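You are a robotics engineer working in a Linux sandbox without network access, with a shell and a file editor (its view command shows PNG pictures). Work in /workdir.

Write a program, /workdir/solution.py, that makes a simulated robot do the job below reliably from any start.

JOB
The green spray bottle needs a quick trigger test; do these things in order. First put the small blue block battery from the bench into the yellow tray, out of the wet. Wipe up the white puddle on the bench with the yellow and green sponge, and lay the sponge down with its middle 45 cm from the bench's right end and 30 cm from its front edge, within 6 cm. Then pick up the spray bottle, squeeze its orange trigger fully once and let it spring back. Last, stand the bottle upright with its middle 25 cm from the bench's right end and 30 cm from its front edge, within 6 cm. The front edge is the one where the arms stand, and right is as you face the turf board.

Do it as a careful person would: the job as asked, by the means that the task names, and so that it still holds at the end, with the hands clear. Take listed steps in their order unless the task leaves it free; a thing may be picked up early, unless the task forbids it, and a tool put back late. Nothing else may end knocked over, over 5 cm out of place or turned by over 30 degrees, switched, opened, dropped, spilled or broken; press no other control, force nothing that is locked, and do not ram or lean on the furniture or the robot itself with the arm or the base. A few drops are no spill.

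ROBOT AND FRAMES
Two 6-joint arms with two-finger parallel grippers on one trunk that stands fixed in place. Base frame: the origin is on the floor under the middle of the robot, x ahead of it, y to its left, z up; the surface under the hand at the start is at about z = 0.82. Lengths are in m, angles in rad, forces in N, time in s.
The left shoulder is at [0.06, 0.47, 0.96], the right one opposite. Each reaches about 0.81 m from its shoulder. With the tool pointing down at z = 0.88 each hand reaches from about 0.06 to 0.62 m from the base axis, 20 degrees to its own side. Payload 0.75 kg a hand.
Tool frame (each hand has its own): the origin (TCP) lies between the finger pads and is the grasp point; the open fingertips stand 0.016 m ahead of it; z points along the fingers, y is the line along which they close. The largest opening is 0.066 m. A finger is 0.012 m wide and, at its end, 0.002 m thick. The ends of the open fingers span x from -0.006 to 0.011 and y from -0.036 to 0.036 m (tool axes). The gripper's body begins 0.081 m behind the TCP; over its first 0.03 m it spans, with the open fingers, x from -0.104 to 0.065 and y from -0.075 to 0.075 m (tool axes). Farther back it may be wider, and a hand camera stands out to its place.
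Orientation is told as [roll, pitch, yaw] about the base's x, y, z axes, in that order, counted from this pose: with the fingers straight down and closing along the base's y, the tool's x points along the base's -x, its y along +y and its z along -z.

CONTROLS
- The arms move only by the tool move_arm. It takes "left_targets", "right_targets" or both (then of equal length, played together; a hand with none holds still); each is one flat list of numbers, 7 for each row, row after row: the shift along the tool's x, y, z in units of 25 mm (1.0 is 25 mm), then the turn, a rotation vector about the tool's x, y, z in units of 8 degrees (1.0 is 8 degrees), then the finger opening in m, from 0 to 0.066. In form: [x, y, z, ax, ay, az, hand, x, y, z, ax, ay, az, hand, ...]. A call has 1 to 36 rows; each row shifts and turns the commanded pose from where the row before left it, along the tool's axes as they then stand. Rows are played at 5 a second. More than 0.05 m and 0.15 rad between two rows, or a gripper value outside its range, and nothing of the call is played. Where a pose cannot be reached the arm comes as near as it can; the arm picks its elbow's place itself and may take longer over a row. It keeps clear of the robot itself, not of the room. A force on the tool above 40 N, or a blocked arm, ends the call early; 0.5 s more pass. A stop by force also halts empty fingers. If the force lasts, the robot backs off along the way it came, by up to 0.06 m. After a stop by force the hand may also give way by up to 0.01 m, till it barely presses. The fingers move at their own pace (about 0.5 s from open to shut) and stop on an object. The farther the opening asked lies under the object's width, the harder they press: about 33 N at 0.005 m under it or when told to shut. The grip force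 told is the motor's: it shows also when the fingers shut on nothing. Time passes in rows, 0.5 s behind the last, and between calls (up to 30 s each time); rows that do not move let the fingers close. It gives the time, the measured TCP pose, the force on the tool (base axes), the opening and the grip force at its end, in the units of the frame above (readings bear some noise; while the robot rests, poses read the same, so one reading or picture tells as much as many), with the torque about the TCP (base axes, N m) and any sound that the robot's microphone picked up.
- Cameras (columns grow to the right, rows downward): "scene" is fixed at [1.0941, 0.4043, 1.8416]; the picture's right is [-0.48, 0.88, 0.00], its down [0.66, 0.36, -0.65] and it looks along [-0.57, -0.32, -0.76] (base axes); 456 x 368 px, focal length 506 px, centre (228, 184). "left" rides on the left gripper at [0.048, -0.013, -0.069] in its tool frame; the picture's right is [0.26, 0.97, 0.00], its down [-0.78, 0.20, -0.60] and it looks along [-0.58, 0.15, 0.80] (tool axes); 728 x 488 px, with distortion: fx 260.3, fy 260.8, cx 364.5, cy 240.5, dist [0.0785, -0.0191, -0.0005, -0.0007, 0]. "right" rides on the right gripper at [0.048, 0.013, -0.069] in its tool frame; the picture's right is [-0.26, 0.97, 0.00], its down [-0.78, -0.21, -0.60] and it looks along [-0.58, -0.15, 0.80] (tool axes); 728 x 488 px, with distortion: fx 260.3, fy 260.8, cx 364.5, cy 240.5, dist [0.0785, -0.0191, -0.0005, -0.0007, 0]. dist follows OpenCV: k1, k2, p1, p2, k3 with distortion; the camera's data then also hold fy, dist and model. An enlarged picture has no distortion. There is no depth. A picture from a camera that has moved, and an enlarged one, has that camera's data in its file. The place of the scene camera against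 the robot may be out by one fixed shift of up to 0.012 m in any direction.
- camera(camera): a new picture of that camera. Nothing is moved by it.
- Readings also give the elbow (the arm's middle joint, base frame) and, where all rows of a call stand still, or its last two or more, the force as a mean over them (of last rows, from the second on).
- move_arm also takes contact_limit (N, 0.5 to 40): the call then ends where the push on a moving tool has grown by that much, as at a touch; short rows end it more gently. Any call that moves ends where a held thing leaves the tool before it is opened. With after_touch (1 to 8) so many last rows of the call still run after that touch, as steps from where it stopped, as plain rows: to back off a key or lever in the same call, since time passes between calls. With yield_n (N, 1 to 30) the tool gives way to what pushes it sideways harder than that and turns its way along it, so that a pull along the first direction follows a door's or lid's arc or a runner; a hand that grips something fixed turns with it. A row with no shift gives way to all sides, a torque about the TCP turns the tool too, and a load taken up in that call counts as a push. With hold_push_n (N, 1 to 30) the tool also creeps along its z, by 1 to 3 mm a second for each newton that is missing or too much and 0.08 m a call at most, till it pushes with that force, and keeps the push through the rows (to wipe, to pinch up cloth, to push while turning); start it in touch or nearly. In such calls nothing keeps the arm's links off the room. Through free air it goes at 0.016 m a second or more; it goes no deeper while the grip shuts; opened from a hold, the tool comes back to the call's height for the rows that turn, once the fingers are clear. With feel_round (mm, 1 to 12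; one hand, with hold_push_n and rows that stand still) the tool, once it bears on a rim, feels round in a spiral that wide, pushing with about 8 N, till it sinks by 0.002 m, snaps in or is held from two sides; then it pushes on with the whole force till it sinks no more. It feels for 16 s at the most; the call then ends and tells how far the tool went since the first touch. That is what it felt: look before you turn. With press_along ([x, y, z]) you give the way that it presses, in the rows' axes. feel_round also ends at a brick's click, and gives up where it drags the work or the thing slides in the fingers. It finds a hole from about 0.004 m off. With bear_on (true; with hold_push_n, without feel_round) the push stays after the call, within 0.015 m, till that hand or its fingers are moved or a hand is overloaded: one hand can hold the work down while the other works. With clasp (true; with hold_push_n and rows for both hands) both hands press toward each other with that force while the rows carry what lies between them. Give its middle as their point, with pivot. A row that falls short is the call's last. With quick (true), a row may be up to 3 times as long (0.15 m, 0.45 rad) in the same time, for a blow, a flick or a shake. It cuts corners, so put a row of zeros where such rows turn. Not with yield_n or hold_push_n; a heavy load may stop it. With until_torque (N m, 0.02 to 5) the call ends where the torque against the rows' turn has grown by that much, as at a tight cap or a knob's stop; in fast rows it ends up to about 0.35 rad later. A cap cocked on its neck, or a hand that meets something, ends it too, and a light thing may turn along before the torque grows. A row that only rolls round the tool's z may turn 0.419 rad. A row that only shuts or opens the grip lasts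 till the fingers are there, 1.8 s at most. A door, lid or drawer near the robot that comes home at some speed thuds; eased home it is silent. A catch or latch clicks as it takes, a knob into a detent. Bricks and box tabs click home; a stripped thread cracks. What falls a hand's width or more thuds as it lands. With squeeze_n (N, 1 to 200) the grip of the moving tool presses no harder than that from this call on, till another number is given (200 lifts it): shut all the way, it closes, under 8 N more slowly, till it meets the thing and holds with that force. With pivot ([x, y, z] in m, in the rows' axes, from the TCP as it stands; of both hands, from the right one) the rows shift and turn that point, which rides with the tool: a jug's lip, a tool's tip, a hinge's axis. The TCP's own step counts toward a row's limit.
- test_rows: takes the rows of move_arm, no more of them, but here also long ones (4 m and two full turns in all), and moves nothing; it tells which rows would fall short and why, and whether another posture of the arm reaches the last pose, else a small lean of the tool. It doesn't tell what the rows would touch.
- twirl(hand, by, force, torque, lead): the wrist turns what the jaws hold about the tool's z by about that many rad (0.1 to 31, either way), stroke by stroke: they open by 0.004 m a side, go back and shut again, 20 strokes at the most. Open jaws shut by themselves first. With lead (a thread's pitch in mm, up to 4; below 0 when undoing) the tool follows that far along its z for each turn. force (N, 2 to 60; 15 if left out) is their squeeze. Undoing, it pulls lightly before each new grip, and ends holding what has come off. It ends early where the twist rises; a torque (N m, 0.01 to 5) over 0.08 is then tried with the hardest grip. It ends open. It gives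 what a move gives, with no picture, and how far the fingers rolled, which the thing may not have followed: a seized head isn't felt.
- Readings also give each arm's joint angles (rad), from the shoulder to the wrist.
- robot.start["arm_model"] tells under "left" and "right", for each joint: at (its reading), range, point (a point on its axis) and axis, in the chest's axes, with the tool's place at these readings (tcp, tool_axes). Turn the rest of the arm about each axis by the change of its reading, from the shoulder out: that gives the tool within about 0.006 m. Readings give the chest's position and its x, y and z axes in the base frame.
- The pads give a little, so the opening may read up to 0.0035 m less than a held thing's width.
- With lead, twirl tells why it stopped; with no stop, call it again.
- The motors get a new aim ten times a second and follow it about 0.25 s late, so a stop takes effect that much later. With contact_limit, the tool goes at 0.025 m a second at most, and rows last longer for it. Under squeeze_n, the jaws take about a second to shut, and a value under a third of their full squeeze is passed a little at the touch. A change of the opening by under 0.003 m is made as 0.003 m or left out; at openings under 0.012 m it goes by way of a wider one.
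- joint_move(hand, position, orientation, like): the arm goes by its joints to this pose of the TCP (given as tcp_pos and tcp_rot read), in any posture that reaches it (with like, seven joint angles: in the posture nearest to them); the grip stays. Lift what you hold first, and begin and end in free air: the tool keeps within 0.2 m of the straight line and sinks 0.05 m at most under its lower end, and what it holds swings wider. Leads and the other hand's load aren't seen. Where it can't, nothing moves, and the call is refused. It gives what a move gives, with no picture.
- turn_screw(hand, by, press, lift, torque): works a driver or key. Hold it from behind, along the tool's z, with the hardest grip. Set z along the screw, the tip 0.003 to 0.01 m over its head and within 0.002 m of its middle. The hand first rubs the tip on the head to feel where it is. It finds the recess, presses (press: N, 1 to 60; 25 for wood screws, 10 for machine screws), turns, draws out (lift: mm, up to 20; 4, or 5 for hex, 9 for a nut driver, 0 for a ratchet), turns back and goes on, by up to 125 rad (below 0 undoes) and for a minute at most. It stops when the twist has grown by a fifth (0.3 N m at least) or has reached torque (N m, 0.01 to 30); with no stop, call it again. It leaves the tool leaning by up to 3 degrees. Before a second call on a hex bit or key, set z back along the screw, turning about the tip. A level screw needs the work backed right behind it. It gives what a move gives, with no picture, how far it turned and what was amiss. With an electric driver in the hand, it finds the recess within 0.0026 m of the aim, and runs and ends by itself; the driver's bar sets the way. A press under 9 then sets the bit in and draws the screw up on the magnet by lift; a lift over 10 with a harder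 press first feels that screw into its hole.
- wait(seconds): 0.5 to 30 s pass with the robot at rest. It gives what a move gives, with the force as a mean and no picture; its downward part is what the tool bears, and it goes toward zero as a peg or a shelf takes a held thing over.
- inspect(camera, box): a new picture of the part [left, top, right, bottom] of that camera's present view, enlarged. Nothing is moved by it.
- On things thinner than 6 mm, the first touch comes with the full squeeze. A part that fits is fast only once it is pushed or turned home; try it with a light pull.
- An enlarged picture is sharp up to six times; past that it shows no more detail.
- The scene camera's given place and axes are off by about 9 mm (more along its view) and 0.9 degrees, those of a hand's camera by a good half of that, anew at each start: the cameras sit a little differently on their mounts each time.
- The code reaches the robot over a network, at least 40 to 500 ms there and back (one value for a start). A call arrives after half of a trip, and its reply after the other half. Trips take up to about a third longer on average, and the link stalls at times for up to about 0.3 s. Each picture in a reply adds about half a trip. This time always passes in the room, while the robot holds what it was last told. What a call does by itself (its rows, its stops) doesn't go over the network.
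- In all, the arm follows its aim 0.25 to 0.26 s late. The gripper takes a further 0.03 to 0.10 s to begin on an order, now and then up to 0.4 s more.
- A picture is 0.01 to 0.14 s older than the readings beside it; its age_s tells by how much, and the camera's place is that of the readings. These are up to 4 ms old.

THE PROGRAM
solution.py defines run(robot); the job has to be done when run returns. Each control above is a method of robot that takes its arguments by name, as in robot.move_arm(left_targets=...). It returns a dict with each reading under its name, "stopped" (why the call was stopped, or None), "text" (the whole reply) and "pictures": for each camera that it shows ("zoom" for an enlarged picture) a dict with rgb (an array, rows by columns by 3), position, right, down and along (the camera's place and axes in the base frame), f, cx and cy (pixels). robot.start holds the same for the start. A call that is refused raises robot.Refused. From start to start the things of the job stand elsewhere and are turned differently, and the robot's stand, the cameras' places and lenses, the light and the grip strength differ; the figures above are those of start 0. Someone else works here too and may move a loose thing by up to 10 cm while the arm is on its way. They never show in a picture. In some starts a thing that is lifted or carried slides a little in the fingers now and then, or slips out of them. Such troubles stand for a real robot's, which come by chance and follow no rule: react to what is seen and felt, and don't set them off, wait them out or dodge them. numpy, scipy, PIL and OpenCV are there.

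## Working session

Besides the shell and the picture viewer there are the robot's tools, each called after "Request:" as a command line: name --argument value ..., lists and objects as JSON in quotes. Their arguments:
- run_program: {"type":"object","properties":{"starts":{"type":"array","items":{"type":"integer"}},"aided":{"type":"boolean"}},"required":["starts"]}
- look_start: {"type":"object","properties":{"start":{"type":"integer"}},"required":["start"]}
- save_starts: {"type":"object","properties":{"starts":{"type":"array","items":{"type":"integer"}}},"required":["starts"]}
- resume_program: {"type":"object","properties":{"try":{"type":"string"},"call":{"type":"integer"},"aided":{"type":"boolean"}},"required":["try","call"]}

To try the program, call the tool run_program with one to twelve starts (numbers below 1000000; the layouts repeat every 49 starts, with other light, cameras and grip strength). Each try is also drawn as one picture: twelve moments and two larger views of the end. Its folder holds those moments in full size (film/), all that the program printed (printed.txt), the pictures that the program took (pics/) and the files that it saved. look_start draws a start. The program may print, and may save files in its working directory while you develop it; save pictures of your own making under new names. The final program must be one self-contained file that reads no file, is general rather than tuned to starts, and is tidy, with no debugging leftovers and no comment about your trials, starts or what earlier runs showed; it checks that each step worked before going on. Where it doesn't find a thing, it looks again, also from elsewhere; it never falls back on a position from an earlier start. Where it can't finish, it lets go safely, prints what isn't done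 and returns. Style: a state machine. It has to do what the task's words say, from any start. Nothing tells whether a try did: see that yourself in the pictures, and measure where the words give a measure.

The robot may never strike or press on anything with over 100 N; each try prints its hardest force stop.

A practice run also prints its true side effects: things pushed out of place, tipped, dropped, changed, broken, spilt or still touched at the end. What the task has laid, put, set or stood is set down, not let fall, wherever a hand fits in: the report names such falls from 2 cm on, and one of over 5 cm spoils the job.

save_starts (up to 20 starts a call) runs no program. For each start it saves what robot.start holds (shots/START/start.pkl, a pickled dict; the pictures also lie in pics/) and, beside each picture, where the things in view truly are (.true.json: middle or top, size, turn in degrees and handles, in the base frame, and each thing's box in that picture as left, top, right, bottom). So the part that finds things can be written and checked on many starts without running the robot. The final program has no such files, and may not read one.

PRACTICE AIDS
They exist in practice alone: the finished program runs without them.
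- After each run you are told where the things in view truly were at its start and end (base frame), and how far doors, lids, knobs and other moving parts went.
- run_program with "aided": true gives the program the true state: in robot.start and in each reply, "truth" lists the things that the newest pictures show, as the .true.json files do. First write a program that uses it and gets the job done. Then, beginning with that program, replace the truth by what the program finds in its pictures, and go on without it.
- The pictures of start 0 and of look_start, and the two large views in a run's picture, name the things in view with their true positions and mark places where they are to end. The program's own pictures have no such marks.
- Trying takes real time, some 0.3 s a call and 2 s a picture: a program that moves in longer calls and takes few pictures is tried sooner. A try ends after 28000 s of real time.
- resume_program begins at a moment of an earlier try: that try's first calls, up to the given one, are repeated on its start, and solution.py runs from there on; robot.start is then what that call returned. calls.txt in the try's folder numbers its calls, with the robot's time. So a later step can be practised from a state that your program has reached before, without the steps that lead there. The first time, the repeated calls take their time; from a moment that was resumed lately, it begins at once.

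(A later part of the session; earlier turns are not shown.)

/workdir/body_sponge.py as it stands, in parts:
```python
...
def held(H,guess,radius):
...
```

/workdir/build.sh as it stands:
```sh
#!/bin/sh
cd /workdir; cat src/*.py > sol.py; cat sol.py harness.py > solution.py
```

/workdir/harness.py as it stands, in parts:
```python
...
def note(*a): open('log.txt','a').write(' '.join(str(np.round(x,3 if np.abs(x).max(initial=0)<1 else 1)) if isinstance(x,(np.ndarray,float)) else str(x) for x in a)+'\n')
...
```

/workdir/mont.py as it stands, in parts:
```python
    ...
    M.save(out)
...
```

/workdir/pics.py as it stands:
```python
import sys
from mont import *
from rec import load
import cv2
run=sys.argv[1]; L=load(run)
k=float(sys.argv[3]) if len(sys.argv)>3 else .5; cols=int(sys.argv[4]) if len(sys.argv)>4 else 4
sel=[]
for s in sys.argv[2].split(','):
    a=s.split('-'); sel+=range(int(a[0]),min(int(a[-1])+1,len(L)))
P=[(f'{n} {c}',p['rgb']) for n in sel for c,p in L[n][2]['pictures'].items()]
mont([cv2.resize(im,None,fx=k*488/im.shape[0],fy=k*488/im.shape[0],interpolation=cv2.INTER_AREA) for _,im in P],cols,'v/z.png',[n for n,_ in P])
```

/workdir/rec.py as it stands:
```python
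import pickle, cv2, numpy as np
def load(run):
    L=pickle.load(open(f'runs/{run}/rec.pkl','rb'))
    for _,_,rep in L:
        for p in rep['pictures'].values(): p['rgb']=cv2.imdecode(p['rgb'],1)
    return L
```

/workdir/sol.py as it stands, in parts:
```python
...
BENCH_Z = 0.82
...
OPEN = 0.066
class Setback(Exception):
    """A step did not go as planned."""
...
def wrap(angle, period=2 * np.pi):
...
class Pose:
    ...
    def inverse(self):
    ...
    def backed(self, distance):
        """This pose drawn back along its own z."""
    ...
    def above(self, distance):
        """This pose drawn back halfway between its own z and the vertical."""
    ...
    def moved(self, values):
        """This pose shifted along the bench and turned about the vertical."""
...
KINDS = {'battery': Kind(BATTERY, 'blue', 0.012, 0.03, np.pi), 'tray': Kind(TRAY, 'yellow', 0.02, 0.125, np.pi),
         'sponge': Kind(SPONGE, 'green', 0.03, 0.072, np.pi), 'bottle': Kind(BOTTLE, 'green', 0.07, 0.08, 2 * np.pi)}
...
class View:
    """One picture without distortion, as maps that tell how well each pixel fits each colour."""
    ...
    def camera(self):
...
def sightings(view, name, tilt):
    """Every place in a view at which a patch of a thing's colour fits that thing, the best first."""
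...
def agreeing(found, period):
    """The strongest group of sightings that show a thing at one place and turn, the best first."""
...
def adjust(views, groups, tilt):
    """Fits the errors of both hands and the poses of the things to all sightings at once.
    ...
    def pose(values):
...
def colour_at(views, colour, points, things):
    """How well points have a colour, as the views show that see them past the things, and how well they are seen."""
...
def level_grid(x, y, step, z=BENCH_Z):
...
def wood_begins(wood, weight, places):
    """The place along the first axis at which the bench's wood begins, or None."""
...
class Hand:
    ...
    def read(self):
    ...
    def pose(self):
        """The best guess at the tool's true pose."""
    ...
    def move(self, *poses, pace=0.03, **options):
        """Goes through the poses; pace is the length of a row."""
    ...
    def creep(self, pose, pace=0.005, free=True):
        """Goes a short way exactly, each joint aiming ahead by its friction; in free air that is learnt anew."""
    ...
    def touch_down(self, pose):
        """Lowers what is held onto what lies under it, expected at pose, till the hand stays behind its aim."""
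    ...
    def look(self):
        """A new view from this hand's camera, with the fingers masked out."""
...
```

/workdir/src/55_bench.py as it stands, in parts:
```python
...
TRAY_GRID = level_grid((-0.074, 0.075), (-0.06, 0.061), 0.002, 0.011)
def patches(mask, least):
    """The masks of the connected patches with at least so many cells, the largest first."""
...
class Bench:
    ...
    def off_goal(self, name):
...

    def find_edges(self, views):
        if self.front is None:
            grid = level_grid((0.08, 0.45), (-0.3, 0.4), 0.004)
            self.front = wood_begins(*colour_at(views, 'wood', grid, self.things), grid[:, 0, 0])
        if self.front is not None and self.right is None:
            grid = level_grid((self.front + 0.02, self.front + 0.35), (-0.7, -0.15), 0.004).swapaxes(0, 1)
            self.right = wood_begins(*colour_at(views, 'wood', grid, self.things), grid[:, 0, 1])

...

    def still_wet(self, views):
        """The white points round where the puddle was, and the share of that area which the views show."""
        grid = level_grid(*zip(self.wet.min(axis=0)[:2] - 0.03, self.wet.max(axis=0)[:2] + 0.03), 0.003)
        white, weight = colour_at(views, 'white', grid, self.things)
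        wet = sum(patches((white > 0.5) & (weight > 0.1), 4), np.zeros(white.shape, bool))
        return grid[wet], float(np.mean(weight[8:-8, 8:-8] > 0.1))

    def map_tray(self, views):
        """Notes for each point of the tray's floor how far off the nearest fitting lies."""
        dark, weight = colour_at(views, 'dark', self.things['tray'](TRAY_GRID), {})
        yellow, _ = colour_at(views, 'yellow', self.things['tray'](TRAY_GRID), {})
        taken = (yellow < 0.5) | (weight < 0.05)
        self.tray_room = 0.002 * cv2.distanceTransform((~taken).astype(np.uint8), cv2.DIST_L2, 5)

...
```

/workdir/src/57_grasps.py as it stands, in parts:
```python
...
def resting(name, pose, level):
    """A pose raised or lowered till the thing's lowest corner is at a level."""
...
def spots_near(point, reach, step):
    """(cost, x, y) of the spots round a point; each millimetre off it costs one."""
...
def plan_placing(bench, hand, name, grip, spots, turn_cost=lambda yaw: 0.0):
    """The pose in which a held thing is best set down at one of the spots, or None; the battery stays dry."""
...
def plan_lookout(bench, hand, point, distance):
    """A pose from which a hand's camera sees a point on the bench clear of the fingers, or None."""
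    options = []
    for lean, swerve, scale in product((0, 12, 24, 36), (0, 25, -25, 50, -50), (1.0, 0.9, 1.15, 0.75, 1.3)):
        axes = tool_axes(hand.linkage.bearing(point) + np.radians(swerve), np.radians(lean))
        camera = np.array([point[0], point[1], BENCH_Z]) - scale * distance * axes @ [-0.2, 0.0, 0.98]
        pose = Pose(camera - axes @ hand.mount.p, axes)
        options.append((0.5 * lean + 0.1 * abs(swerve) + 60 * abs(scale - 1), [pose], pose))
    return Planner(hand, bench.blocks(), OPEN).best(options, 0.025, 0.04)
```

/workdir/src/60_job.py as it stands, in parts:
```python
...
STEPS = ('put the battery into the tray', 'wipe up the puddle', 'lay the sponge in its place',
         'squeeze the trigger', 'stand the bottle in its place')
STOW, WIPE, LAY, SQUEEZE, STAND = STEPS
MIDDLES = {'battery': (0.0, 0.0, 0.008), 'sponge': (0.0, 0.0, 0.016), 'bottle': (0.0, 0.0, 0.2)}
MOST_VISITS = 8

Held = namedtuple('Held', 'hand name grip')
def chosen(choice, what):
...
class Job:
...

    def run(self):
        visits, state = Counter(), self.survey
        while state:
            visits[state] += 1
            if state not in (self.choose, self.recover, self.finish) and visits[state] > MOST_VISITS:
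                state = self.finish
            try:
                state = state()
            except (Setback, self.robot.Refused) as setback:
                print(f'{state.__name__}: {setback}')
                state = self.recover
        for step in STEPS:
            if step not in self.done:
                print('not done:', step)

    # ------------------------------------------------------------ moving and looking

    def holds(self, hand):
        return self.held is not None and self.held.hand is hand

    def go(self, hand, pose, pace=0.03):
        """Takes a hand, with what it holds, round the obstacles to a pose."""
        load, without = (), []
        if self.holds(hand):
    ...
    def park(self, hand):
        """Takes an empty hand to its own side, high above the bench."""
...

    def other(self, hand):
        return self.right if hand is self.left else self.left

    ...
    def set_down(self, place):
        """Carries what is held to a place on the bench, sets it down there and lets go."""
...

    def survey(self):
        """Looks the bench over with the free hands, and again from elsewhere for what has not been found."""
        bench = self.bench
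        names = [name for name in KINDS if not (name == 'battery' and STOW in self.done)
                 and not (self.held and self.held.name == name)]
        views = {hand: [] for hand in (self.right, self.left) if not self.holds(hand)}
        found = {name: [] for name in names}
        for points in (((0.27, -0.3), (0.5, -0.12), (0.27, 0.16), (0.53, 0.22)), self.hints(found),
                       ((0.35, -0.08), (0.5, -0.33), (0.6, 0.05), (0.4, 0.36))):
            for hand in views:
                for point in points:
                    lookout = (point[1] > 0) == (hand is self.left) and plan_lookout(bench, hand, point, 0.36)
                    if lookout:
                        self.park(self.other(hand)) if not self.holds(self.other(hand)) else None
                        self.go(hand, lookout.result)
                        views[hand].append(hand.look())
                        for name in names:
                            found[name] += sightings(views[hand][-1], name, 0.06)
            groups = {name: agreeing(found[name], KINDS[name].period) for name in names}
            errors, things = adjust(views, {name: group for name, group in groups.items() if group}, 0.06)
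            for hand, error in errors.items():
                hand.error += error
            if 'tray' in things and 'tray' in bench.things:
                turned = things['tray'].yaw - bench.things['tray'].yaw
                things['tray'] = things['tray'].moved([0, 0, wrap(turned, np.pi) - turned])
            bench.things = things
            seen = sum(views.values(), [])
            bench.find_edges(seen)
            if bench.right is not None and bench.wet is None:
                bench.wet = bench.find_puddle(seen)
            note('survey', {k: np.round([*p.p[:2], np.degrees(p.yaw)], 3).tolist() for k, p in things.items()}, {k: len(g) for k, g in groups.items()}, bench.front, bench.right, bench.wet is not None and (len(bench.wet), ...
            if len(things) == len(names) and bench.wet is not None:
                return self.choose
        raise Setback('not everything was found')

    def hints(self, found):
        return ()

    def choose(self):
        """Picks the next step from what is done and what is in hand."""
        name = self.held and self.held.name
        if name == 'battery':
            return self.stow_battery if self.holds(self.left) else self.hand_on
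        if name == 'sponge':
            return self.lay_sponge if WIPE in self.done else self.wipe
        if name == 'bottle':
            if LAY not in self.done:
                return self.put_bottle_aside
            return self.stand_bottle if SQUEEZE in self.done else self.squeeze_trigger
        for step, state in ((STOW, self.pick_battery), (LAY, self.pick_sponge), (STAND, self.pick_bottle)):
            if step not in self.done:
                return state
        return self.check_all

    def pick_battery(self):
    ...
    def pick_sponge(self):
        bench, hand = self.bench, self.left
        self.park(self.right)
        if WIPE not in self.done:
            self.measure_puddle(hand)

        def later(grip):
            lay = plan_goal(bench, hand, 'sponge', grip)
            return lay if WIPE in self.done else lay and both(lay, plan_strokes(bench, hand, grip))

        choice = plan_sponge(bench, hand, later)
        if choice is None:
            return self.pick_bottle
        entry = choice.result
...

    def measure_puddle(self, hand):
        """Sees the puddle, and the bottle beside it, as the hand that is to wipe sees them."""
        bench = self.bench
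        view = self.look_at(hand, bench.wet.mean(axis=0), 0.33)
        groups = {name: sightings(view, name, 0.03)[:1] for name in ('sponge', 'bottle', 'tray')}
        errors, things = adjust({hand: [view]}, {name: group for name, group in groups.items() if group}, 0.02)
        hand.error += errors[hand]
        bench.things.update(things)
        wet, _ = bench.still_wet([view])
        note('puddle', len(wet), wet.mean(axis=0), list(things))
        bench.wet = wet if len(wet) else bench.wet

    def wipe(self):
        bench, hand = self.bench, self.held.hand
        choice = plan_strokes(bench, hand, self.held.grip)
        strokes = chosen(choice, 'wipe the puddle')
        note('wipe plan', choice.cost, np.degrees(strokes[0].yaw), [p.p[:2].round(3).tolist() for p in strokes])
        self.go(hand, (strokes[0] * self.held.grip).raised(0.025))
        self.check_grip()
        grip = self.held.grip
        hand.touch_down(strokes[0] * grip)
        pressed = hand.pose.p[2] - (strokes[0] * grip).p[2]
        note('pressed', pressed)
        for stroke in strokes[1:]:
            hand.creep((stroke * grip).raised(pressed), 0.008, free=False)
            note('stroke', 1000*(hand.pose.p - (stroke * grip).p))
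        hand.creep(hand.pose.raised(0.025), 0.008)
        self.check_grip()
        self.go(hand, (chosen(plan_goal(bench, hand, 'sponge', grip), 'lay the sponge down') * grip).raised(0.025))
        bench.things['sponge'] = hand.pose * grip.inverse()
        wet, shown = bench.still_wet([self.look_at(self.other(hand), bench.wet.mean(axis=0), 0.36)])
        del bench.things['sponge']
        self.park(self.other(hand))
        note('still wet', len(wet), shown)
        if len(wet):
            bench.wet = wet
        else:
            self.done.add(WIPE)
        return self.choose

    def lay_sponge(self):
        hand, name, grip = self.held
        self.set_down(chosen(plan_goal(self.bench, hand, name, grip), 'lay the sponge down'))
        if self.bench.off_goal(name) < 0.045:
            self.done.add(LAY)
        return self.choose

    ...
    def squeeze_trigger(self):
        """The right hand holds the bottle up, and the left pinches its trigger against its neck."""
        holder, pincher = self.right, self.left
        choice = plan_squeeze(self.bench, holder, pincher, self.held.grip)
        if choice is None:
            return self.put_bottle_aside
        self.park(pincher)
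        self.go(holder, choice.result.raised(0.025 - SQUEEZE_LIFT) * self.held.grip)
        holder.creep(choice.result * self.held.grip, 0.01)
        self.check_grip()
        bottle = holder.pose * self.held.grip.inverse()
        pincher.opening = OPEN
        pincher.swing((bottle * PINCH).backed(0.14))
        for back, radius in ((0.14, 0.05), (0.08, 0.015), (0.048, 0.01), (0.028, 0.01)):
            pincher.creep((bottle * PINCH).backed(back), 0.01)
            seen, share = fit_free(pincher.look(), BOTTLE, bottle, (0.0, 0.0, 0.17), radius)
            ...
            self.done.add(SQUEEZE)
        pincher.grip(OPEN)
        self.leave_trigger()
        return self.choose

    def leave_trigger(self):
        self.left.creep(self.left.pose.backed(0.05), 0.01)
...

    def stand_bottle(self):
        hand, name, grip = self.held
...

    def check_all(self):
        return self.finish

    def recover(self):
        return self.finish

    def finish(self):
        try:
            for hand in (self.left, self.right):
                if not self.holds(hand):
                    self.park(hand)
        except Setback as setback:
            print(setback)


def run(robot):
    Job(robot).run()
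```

```bash
cd /workdir && cat runs/015_start4/printed.txt; grep -v '^  #' runs/015_start4/log.txt | cut -c1-330; grep -n "heard\|click" runs/015_start4/log.txt
```

```text
survey {'battery': [0.517, 0.028, 118.291], 'tray': [0.571, 0.202, 63.367], 'sponge': [0.333, 0.135, 176.657], 'bottle': [0.287, -0.225, 6.664]} {'battery': 3, 'tray': 2, 'sponge': 2, 'bottle': 1} 0.246 -0.454 (408, array([ 0.38641176, -0.05382353,  0.82      ])) [[0.4, 0.9, 2.9, 0.9, -2.1, 1.2, True], [-0.4, -0.7, 5.5, -5.4, 1.
locate tray [0.57  0.202] moved [-0.936  0.233] -2.1 score 7.6 err [-0.4 -0.7  4.2] [-5.5 -0.   2.2]
battery plan left 11.5 az180 ln25
locate battery [0.519 0.028] moved [ 1.8 -0.3] -0.788 score 7.3 err [-0.4 -0.7  8.9] [-5.8 -1.2  2.2]
locate battery [0.513 0.027] moved [-6.1 -0.9] -0.469 score 7.8 err [-0.4 -0.7  9.9] [-6.5  0.6  2.2]
in hand battery 0.833 [ 0.6 -0.4 -1. ] [ 0.8  1.3 -1. ]
tray plan 13.5 [0.009 0.002 0.025] az-89 ln24
locate tray [0.567 0.198] moved [-2.7 -3.7] -0.491 score 6.4 err [-0.4 -0.7  5. ] [-6.2  1.3  2.2]
locate tray [0.566 0.199] moved [-1.9  0.4] -0.318 score 5.3 err [-0.4 -0.7  5.6] [-6.3  1.2  2.2]
in hand battery 0.678 [ 0.117 -0.018 -0.588] [ 0.093 -0.736  0.022]
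locate tray [0.575 0.2  ] moved [10.   1.4] 1.1 score 10.6 err [-0.4 -0.7  4.1] [-6.  -0.2  2.2]
puddle 880 [ 0.414 -0.069  0.82 ] ['tray']
sponge plan 10.1 az180 ln35
locate sponge [0.337 0.131] moved [ 4.6 -3.6] -0.778 score 7.5 err [-0.4 -0.8 -1.1] [-5.7  1.2  2.2]
locate sponge [0.333 0.131] moved [-4.7  0.2] -0.915 score 8.9 err [-0.436 -0.774 -0.964] [-4.7  3.1  2.2]
locate sponge [0.332 0.13 ] moved [-0.785 -0.869] -0.529 score 11.8 err [-0.4 -0.8 -1.6] [-4.   3.4  2.2]
sponge entry 0.874 [ 0.1 -1.9  0.5] [-0.994 -0.412 -0.641]
in hand sponge 0.472 [-0.1 -1.6  2.3] [ 5.2  2.1 -4.3]
wipe plan 0.011 120.0 [[0.337, -0.113], [0.447, -0.05], [0.421, -0.044], [0.397, -0.04], [0.381, -0.061], [0.385, -0.086], [0.405, -0.102], [0.43, -0.098], [0.441, -0.077], [0.447, -0.05], [0.385, -0.086]]
in hand sponge 0.488 [-0.2 -1.7  2. ] [ 1.1  1.6 -1.6]
pressed -0.015
stroke [-1.4 -1.1 -6.6]
stroke [ 0.2 -2.2 -8. ]
stroke [ 0.1 -0.6 -8.4]
stroke [  1.6   0.7 -11.4]
stroke [  1.4   0.  -11.8]
stroke [ -0.6   0.2 -12.4]
stroke [ -3.5  -1.6 -12.1]
stroke [-0.2 -1.  -9. ]
stroke [-0.9 -0.8 -8.3]
stroke [-0.8 -1.1 -5.2]
in hand sponge 0.418 [ 0.1 -1.5  2.9] [ 4.   1.9 -4. ]
still wet 22 1.0
wipe plan 0.0 120.0 [[0.295, -0.052], [0.35, -0.02], [0.348, -0.019], [0.345, -0.019], [0.343, -0.021], [0.343, -0.024], [0.346, -0.026], [0.349, -0.026], [0.35, -0.023], [0.35, -0.02], [0.343, -0.024]]
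in hand sponge 0.437 [ 0.2 -1.5  3.2] [ 4.5  1.9 -4.3]
pressed -0.011
stroke [ -3.3  -1.5 -10. ]
stroke [-0.4 -0.1 -9.1]
stroke [  0.8  -0.3 -10.5]
stroke [  0.9   0.4 -10. ]
stroke [ -0.1   0.1 -10.2]
stroke [ -1.3   0.2 -10.2]
stroke [ -2.8  -0.2 -10.6]
stroke [ -2.4  -1.3 -10.5]
stroke [-1.7 -2.7 -8.9]
stroke [  0.7   1.5 -11. ]
in hand sponge 0.429 [ 0.2 -1.6  3.1] [ 3.9  1.8 -4.2]
still wet 0 1.0
in hand sponge 0.423 [ 0.1 -1.2  3.1] [ 4.4  1.8 -3.5]
locate sponge [ 0.548 -0.008] moved [ 1.7 -3.6] 1.1 score 8.0 err [-0.4 -0.8  8. ] [-5.5  3.   2.2]
bottle plan 2.1 az-0 ln30
locate bottle [ 0.291 -0.231] moved [ 4.  -6.7] -1.2 score 10.7 err [0.4 0.9 1.3] [ 0.7 -1.6  1.2]
locate bottle [ 0.291 -0.23 ] moved [0.2 1.6] 0.185 score 11.4 err [0.4 0.9 2.8] [ 0.7 -1.4  1.2]
in hand bottle 0.861 [0.    0.608 0.514] [-0.1  1.8  0.1]
in hand bottle 0.857 [ 0.059  0.022 -0.111] [-0.011 -0.102 -0.092]
pinch look 0.753 [-23.2 -13.8   2.2] [-0.8  0.3 -1.6]
pinch look 0.785 [2.3 2.7 0. ] [-0.397 -0.768  0.82 ]
pinch look 0.686 [-0.1  0.4 -1.7] [0.6 0.  1.1]
pinch look 0.635 [ 0.636 -0.081 -0.562] [ 0.067 -0.053  0.235]
in hand bottle 0.895 [ 0.073  0.001 -0.287] [0.2 2.9 0.3]
locate bottle [ 0.547 -0.207] moved [ 1.4 -3.1] -0.412 score 10.4 err [0.4 0.9 3.4] [ 0.4 -2.9  1.2]
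cpu 7.4
198:  #139 224.6 l 3  [0.3598, -0.1246, 1.0229] F [-7.0, 10.6, 1.8] w 0.046 31.9 ['heard: click']
```

View /workdir/runs/015_start4/film.png

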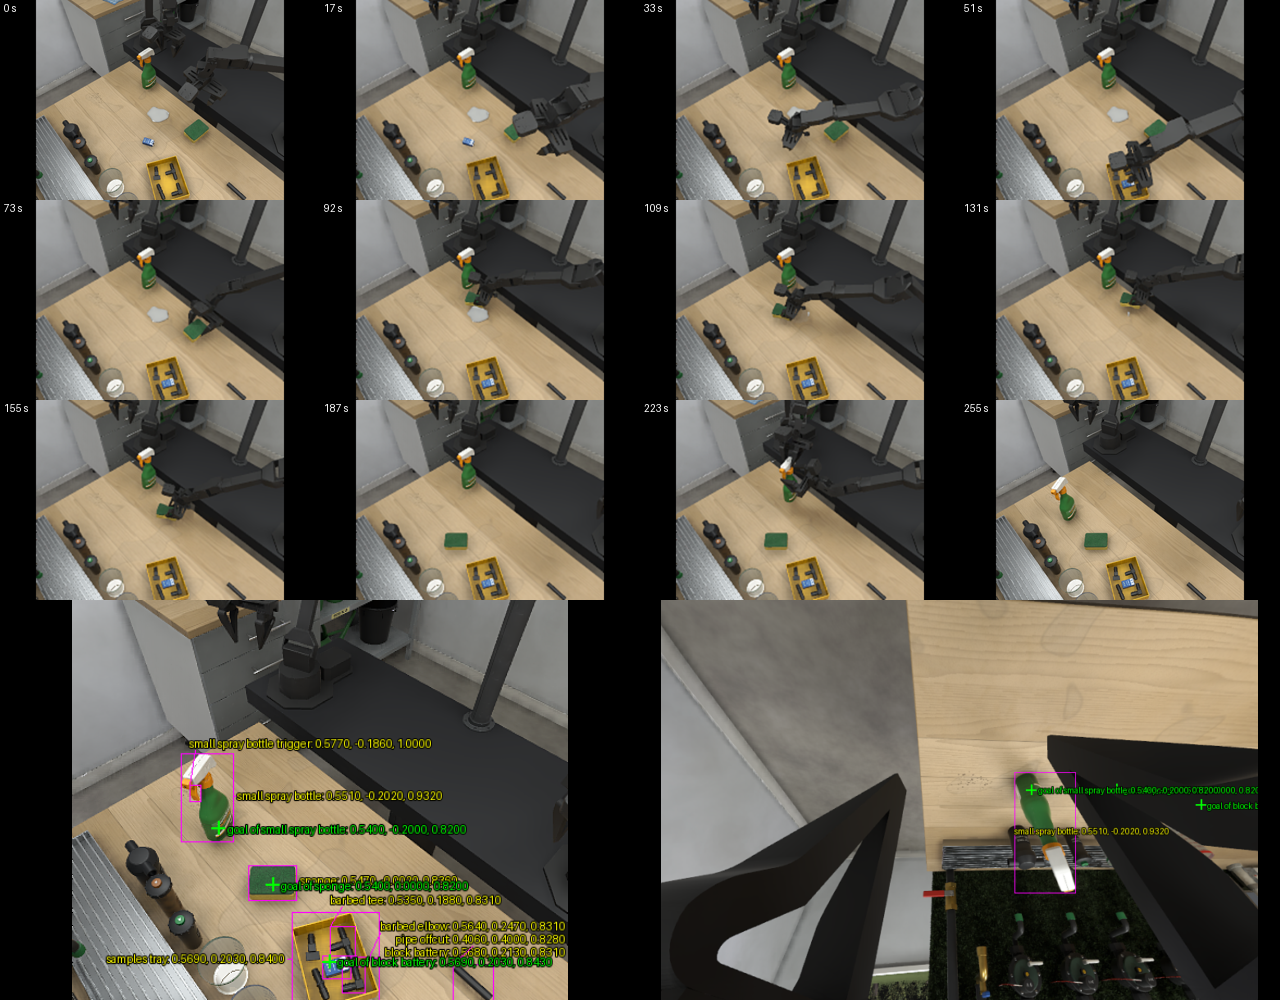

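```bash
cd /workdir && grep -n -B1 -E "^(survey|puddle|still wet|sponge entry|in hand sponge|locate tray)" runs/015_start4/log.txt | grep camera | cut -c1-40 | tr '\n' ' '; grep camera runs/015_start4/log.txt | head -5 | tr '\n' ' '; sed -n '/wipe plan/,/still wet/p' runs/015_start4/log.txt | head -40 | cut -c1-150
```

```text
10-  #10 camera {'camera': 'left'} 13-  #12 camera {'camera': 'left'} 30-  #23 camera {'camera': 'left'} 33-  #25 camera {'camera': 'left'} 45-  #35 camera {'camera': 'left'} 48-  #37 camera {'camera': 'left'} 64-  #48 camera {'camera': 'left'} 69-  #52 camera {'camera': 'left'} 73-  #54 camera {'camera': 'left'} 105-  #74 camera {'camera': 'left'} 114-  #80 camera {'camera': 'left'} 144-  #98 camera {'camera': 'left'} 152-  #104 camera {'camera': 'left'}   #3 camera {'camera': 'right'}   #5 camera {'camera': 'right'}   #8 camera {'camera': 'left'}   #10 camera {'camera': 'left'}   #12 camera {'camera': 'left'} wipe plan 0.011 120.0 [[0.337, -0.113], [0.447, -0.05], [0.421, -0.044], [0.397, -0.04], [0.381, -0.061], [0.385, -0.086], [0.405, -0.102], [0.43, -0.
  #53 80.8 l 13  [0.3353, -0.1088, 0.8802] F [-8.6, 19.9, 0.3] w 0.046 5.4 
  #54 camera {'camera': 'left'}
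in hand sponge 0.488 [-0.2 -1.7  2. ] [ 1.1  1.6 -1.6]
  #55 82.9 l 5  [0.3356, -0.1101, 0.86] F [-6.1, 13.1, 3.5] w 0.046 5.6 
  #56 84.2 l 3  [0.3358, -0.1108, 0.8644] F [4.4, -11.0, -7.0] w 0.046 5.6 
  #57 86.0 l 5  [0.3342, -0.1093, 0.8534] F [1.8, -3.4, 5.7] w 0.046 5.3 
  #58 87.3 l 3  [0.3342, -0.1108, 0.8481] F [-7.7, 18.9, 4.1] w 0.046 5.7 
  #59 88.7 l 3  [0.3345, -0.1095, 0.8432] F [0.2, -0.8, 4.8] w 0.046 5.4 
  #60 90.0 l 3  [0.3348, -0.1111, 0.8403] F [-7.7, 18.7, 5.3] w 0.046 5.9 
  #61 91.5 l 4  [0.3349, -0.1122, 0.8377] F [0.4, -3.5, 8.0] w 0.046 6.6 
  #62 93.1 l 4  [0.3354, -0.1115, 0.8361] F [-7.4, 17.6, 9.0] w 0.045 6.8 
pressed -0.015
  #63 97.6 l 19  [0.4436, -0.048, 0.8444] F [-5.0, 4.4, -5.7] w 0.045 5.6 
stroke [-1.4 -1.1 -6.6]
  #64 99.5 l 6  [0.4187, -0.0426, 0.843] F [13.2, -16.6, -6.1] w 0.045 6.1 
stroke [ 0.2 -2.2 -8. ]
  #65 101.5 l 6  [0.3946, -0.0373, 0.8426] F [12.4, -17.5, -5.0] w 0.045 6.0 
stroke [ 0.1 -0.6 -8.4]
  #66 103.4 l 6  [0.3801, -0.0566, 0.8396] F [-6.7, 18.3, 4.1] w 0.045 6.6 
stroke [  1.6   0.7 -11.4]
  #67 105.3 l 6  [0.3843, -0.0827, 0.8392] F [-9.2, 20.3, 4.0] w 0.045 6.1 
stroke [  1.4   0.  -11.8]
  #68 107.3 l 6  [0.4021, -0.099, 0.8386] F [-13.8, 21.9, 4.4] w 0.045 6.3 
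stroke [ -0.6   0.2 -12.4]
  #69 109.2 l 6  [0.4247, -0.0966, 0.8389] F [-15.6, 20.6, 2.9] w 0.045 6.3 
stroke [ -3.5  -1.6 -12.1]
  #70 111.1 l 6  [0.4387, -0.0745, 0.842] F [15.7, -23.2, -5.8] w 0.045 5.2 
stroke [-0.2 -1.  -9. ]
  #71 113.1 l 6  [0.4441, -0.0477, 0.8427] F [15.0, -21.1, -5.8] w 0.045 5.4 
stroke [-0.9 -0.8 -8.3]
  #72 116.0 l 11  [0.3821, -0.0838, 0.8458] F [1.9, -2.9, -5.5] w 0.045 6.0 
stroke [-0.8 -1.1 -5.2]
  #73 118.0 l 6  [0.3807, -0.0853, 0.8746] F [0.2, 0.4, -9.1] w 0.045 5.7 
  #74 camera {'camera': 'left'}
in hand sponge 0.418 [ 0.1 -1.5  2.9] [ 4.   1.9 -4. ]
  #75 121.3 l 11  [0.5398, -0.0018, 0.8795] F [-18.4, 18.7, 0.4] w 0.045 5.8 
  #76 124.1 r 10  [0.3635, -0.1418, 1.0935] F [-12.0, -14.0, -11.3] w 0.066 0.0 
  #77 camera {'camera': 'right'}
  #78 127.2 r 10  [0.271, -0.4004, 1.1157] F [9.2, 3.7, 7.5] w 0.066 0.0 
```

```bash
cd /workdir && python3 pics.py 015_start4 3,5,8,10,12,35,37,48,52,74,77,101 0.5 4
```

```text
(no output)
```

View /workdir/v/z.png

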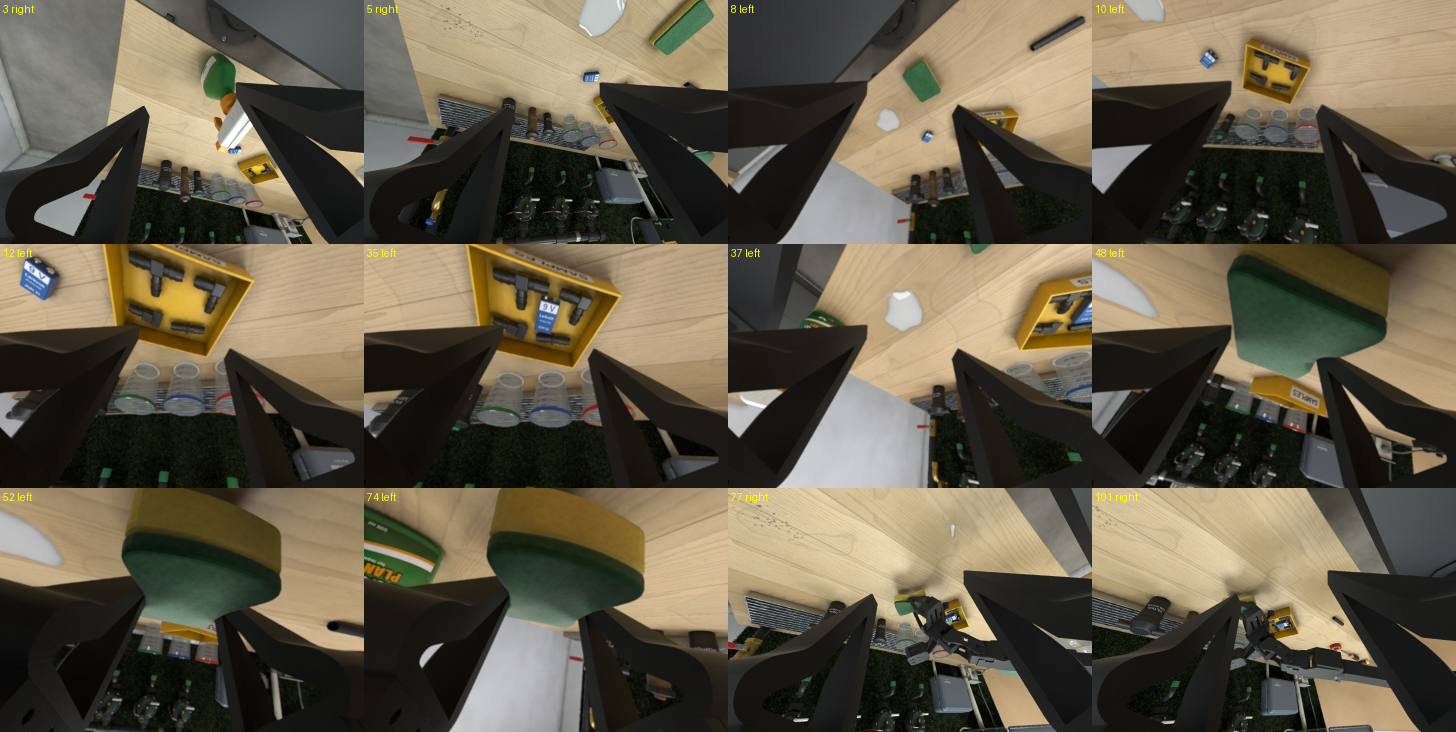

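```bash
cd /workdir && python3 - <<'EOF'
s=open('src/60_job.py').read()
def cut(a,b,new):
    global s
    i=s.index(a); j=s.index(b,i); s=s[:i]+new+s[j:]
cut("    def run(self):","    # ------------------------------------------------------------ moving",'''    def run(self):
        visits, state = Counter(), self.survey
        while state:
            visits[state] += 1
            if state != self.choose and visits[state] > MOST_VISITS:
                state = self.finish
            try:
                state = state()
            except (Setback, self.robot.Refused) as setback:
                print(f'{state.__name__}: {setback}')
                note('SETBACK', state.__name__, setback)
                state = None if state == self.finish else self.recover
        for step in STEPS:
            if step not in self.done:
                print('not done:', step)

''')
cut("    def survey(self):","    def choose(self):",'''    def survey(self):
        """Looks the bench over with both hands, and again from elsewhere for what has not been found."""
        bench = self.bench
        found = {name: [] for name in KINDS if name != 'battery' or STOW not in self.done}
        views = {self.right: [], self.left: []}
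        for points in (lambda: LOOKOUTS, lambda: self.hints(set(found) - set(bench.things)), lambda: MORE_LOOKOUTS):
            for point in sorted(points(), key=lambda point: point[1]):
                hand = self.left if point[1] > 0.03 else self.right
                self.park(self.other(hand))
                lookout = plan_lookout(bench, hand, point, 0.36)
                if lookout:
                    self.go(hand, lookout.result)
                    views[hand].append(hand.look())
                    for name in found:
                        found[name] += sightings(views[hand][-1], name, 0.06)
            groups = {name: agreeing(found[name], KINDS[name].period) for name in found}
            errors, things = adjust(views, {name: group for name, group in groups.items() if group}, 0.06)
            for hand, error in errors.items():
                hand.error += error
            bench.update(things, views[self.right] + views[self.left])
            note('survey', {k: np.round([*p.p[:2], np.degrees(p.yaw)], 3).tolist() for k, p in things.items()}, [len(g) for k, g in groups.items()], bench.front, bench.right, bench.wet is not None and (len(bench.wet), bench.wet.mean(0)[:2].round(3).tolist()), [h.error[2:3].round(4).tolist() + np.degrees(h.error[3:]).round(1).tolist() + [h.mount_found] for h in views])
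            if len(things) == len(found) and bench.wet is not None:
                return self.review
        raise Setback('not everything has been found')

    def hints(self, names):
        """Where the scene camera sees the things that the hands have not found."""
        view = View(self.robot.camera(camera='scene')['pictures']['scene'])
        return [sighting.pose.p for name in names for sighting in sightings(view, name, 0.01)[:1]]

    def review(self):
        """Takes back what the survey shows to be out of place; with nothing left, the job is at its end."""
        for step, name in ((LAY, 'sponge'), (STAND, 'bottle')):
            if self.bench.off_goal(name) > GOAL_LIMIT:
                self.done.discard(step)
        return self.finish if self.done == set(STEPS) else self.choose

''')
s=s.replace("        return self.check_all\n","        return self.survey\n")
cut("    def measure_puddle(","    def wipe(","")
s=s.replace('''        self.park(self.right)
        if WIPE not in self.done:
            self.measure_puddle(hand)
''','')
cut("    def leave_trigger(","    def stand_bottle","")
s=s.replace('''        pincher.grip(OPEN)
        self.leave_trigger()
''','''        self.withdraw(pincher)
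''')
cut("    def check_all(","def run(robot)",'''    def recover(self):
        """Frees the hands after a setback, so that the bench can be looked over anew."""
        if self.held and not self.held.hand.holding:
            self.held = None
        for hand in (self.left, self.right):
            if not self.holds(hand):
                self.withdraw(hand)
        return self.put_by if self.held else self.survey

    def put_by(self):
        hand, name, grip = self.held
        spots = spots_near((hand.pose * grip.inverse()).p, 0.15, 0.03)
        self.set_down(chosen(plan_placing(self.bench, hand, name, grip, spots), f'put the {name} by'))
        return self.survey

    def finish(self):
        """Sets down whatever is still held and takes both hands clear."""
        if self.held and self.held.hand.holding:
            hand, name, grip = self.held
            hand.touch_down(resting(name, hand.pose * grip.inverse(), BENCH_Z) * grip)
        self.held = None
        for hand in (self.left, self.right):
            self.withdraw(hand)


''')
s=s.replace('''    def other(self, hand):''','''    def withdraw(self, hand):
        """Opens a hand, draws it back from whatever it is at, and parks it."""
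        if hand.opening < OPEN:
            hand.grip(OPEN)
        if abs(hand.pose.R[2, 2]) < 0.35:
            hand.creep(hand.pose.backed(0.05), 0.01)
            hand.move(hand.pose.backed(0.09))
        elif hand.pose.p[2] < 1.06:
            hand.move(hand.pose.above(0.06), pace=0.012)
        self.park(hand)

    def other(self, hand):''')
s=s.replace("< 0.045:","< GOAL_LIMIT:")
s=s.replace("MOST_VISITS = 8\n","""# Points on the bench at which the hands look first, and those at which they look when something is missing.
LOOKOUTS = ((0.27, -0.3), (0.52, -0.14), (0.36, -0.04), (0.27, 0.16), (0.53, 0.22))
MORE_LOOKOUTS = ((0.48, -0.35), (0.3, -0.18), (0.6, 0.0), (0.45, 0.08), (0.4, 0.36))
GOAL_LIMIT = 0.047
MOST_VISITS = 10
""")
open('src/60_job.py','w').write(s)

s=open('src/55_bench.py').read()
cut("    def find_edges(","    def still_wet(",'''    def update(self, things, views):
        """Takes over what a survey has found, and seeks the edges and the puddle as long as they are unknown."""
        if 'tray' in things and 'tray' in self.things:
            turned = things['tray'].yaw - self.things['tray'].yaw
            things['tray'] = things['tray'].moved([0, 0, wrap(turned, np.pi) - turned])
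        self.things = things
        if self.front is None:
            grid = level_grid((0.08, 0.45), (-0.3, 0.4), 0.004)
            self.front = wood_begins(*colour_at(views, 'wood', grid, things), grid[:, 0, 0])
        if self.front is not None and self.right is None:
            grid = level_grid((self.front + 0.02, self.front + 0.35), (-0.7, -0.15), 0.004).swapaxes(0, 1)
            self.right = wood_begins(*colour_at(views, 'wood', grid, things), grid[:, 0, 1])
        if self.right is not None and self.wet is None and 'bottle' in things:
            grid = level_grid((self.front + 0.01, self.front + 0.38), (self.right + 0.02, self.right + 0.8), 0.004)
            white, weight = colour_at(views, 'white', grid, things)
            for patch in patches((white > 0.5) & (weight > 0.1), 100)[:1]:
                self.wet = grid[patch]

''')
s=s.replace("""        dark, weight = colour_at(views, 'dark', self.things['tray'](TRAY_GRID), {})
        yellow, _ = colour_at(views, 'yellow', self.things['tray'](TRAY_GRID), {})
""","""        yellow, weight = colour_at(views, 'yellow', self.things['tray'](TRAY_GRID), {})
""")
open('src/55_bench.py','w').write(s)
s=open('src/57_grasps.py').read()
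s=s.replace("axes @ [-0.2, 0.0, 0.98]","axes @ [-0.24, 0.0, 0.97]")
open('src/57_grasps.py','w').write(s)
EOF
./build.sh; python3 -c "import solution"
cat > sm.sh <<'EOF'
#!/bin/sh
# short log of runs: sm.sh RUNPREFIX [pattern]
for d in /workdir/runs/$1*; do echo "== $(basename $d)"; grep -E "${2:-^(survey|SETBACK|.* plan|still|sponge entry|cpu)|heard|left the|stopped}" $d/log.txt | cut -c1-${3:-210}; grep -v "^[a-z_]*: " $d/printed.txt | tail -12; done
EOF
chmod +x sm.sh
```

```text
(no output)
```

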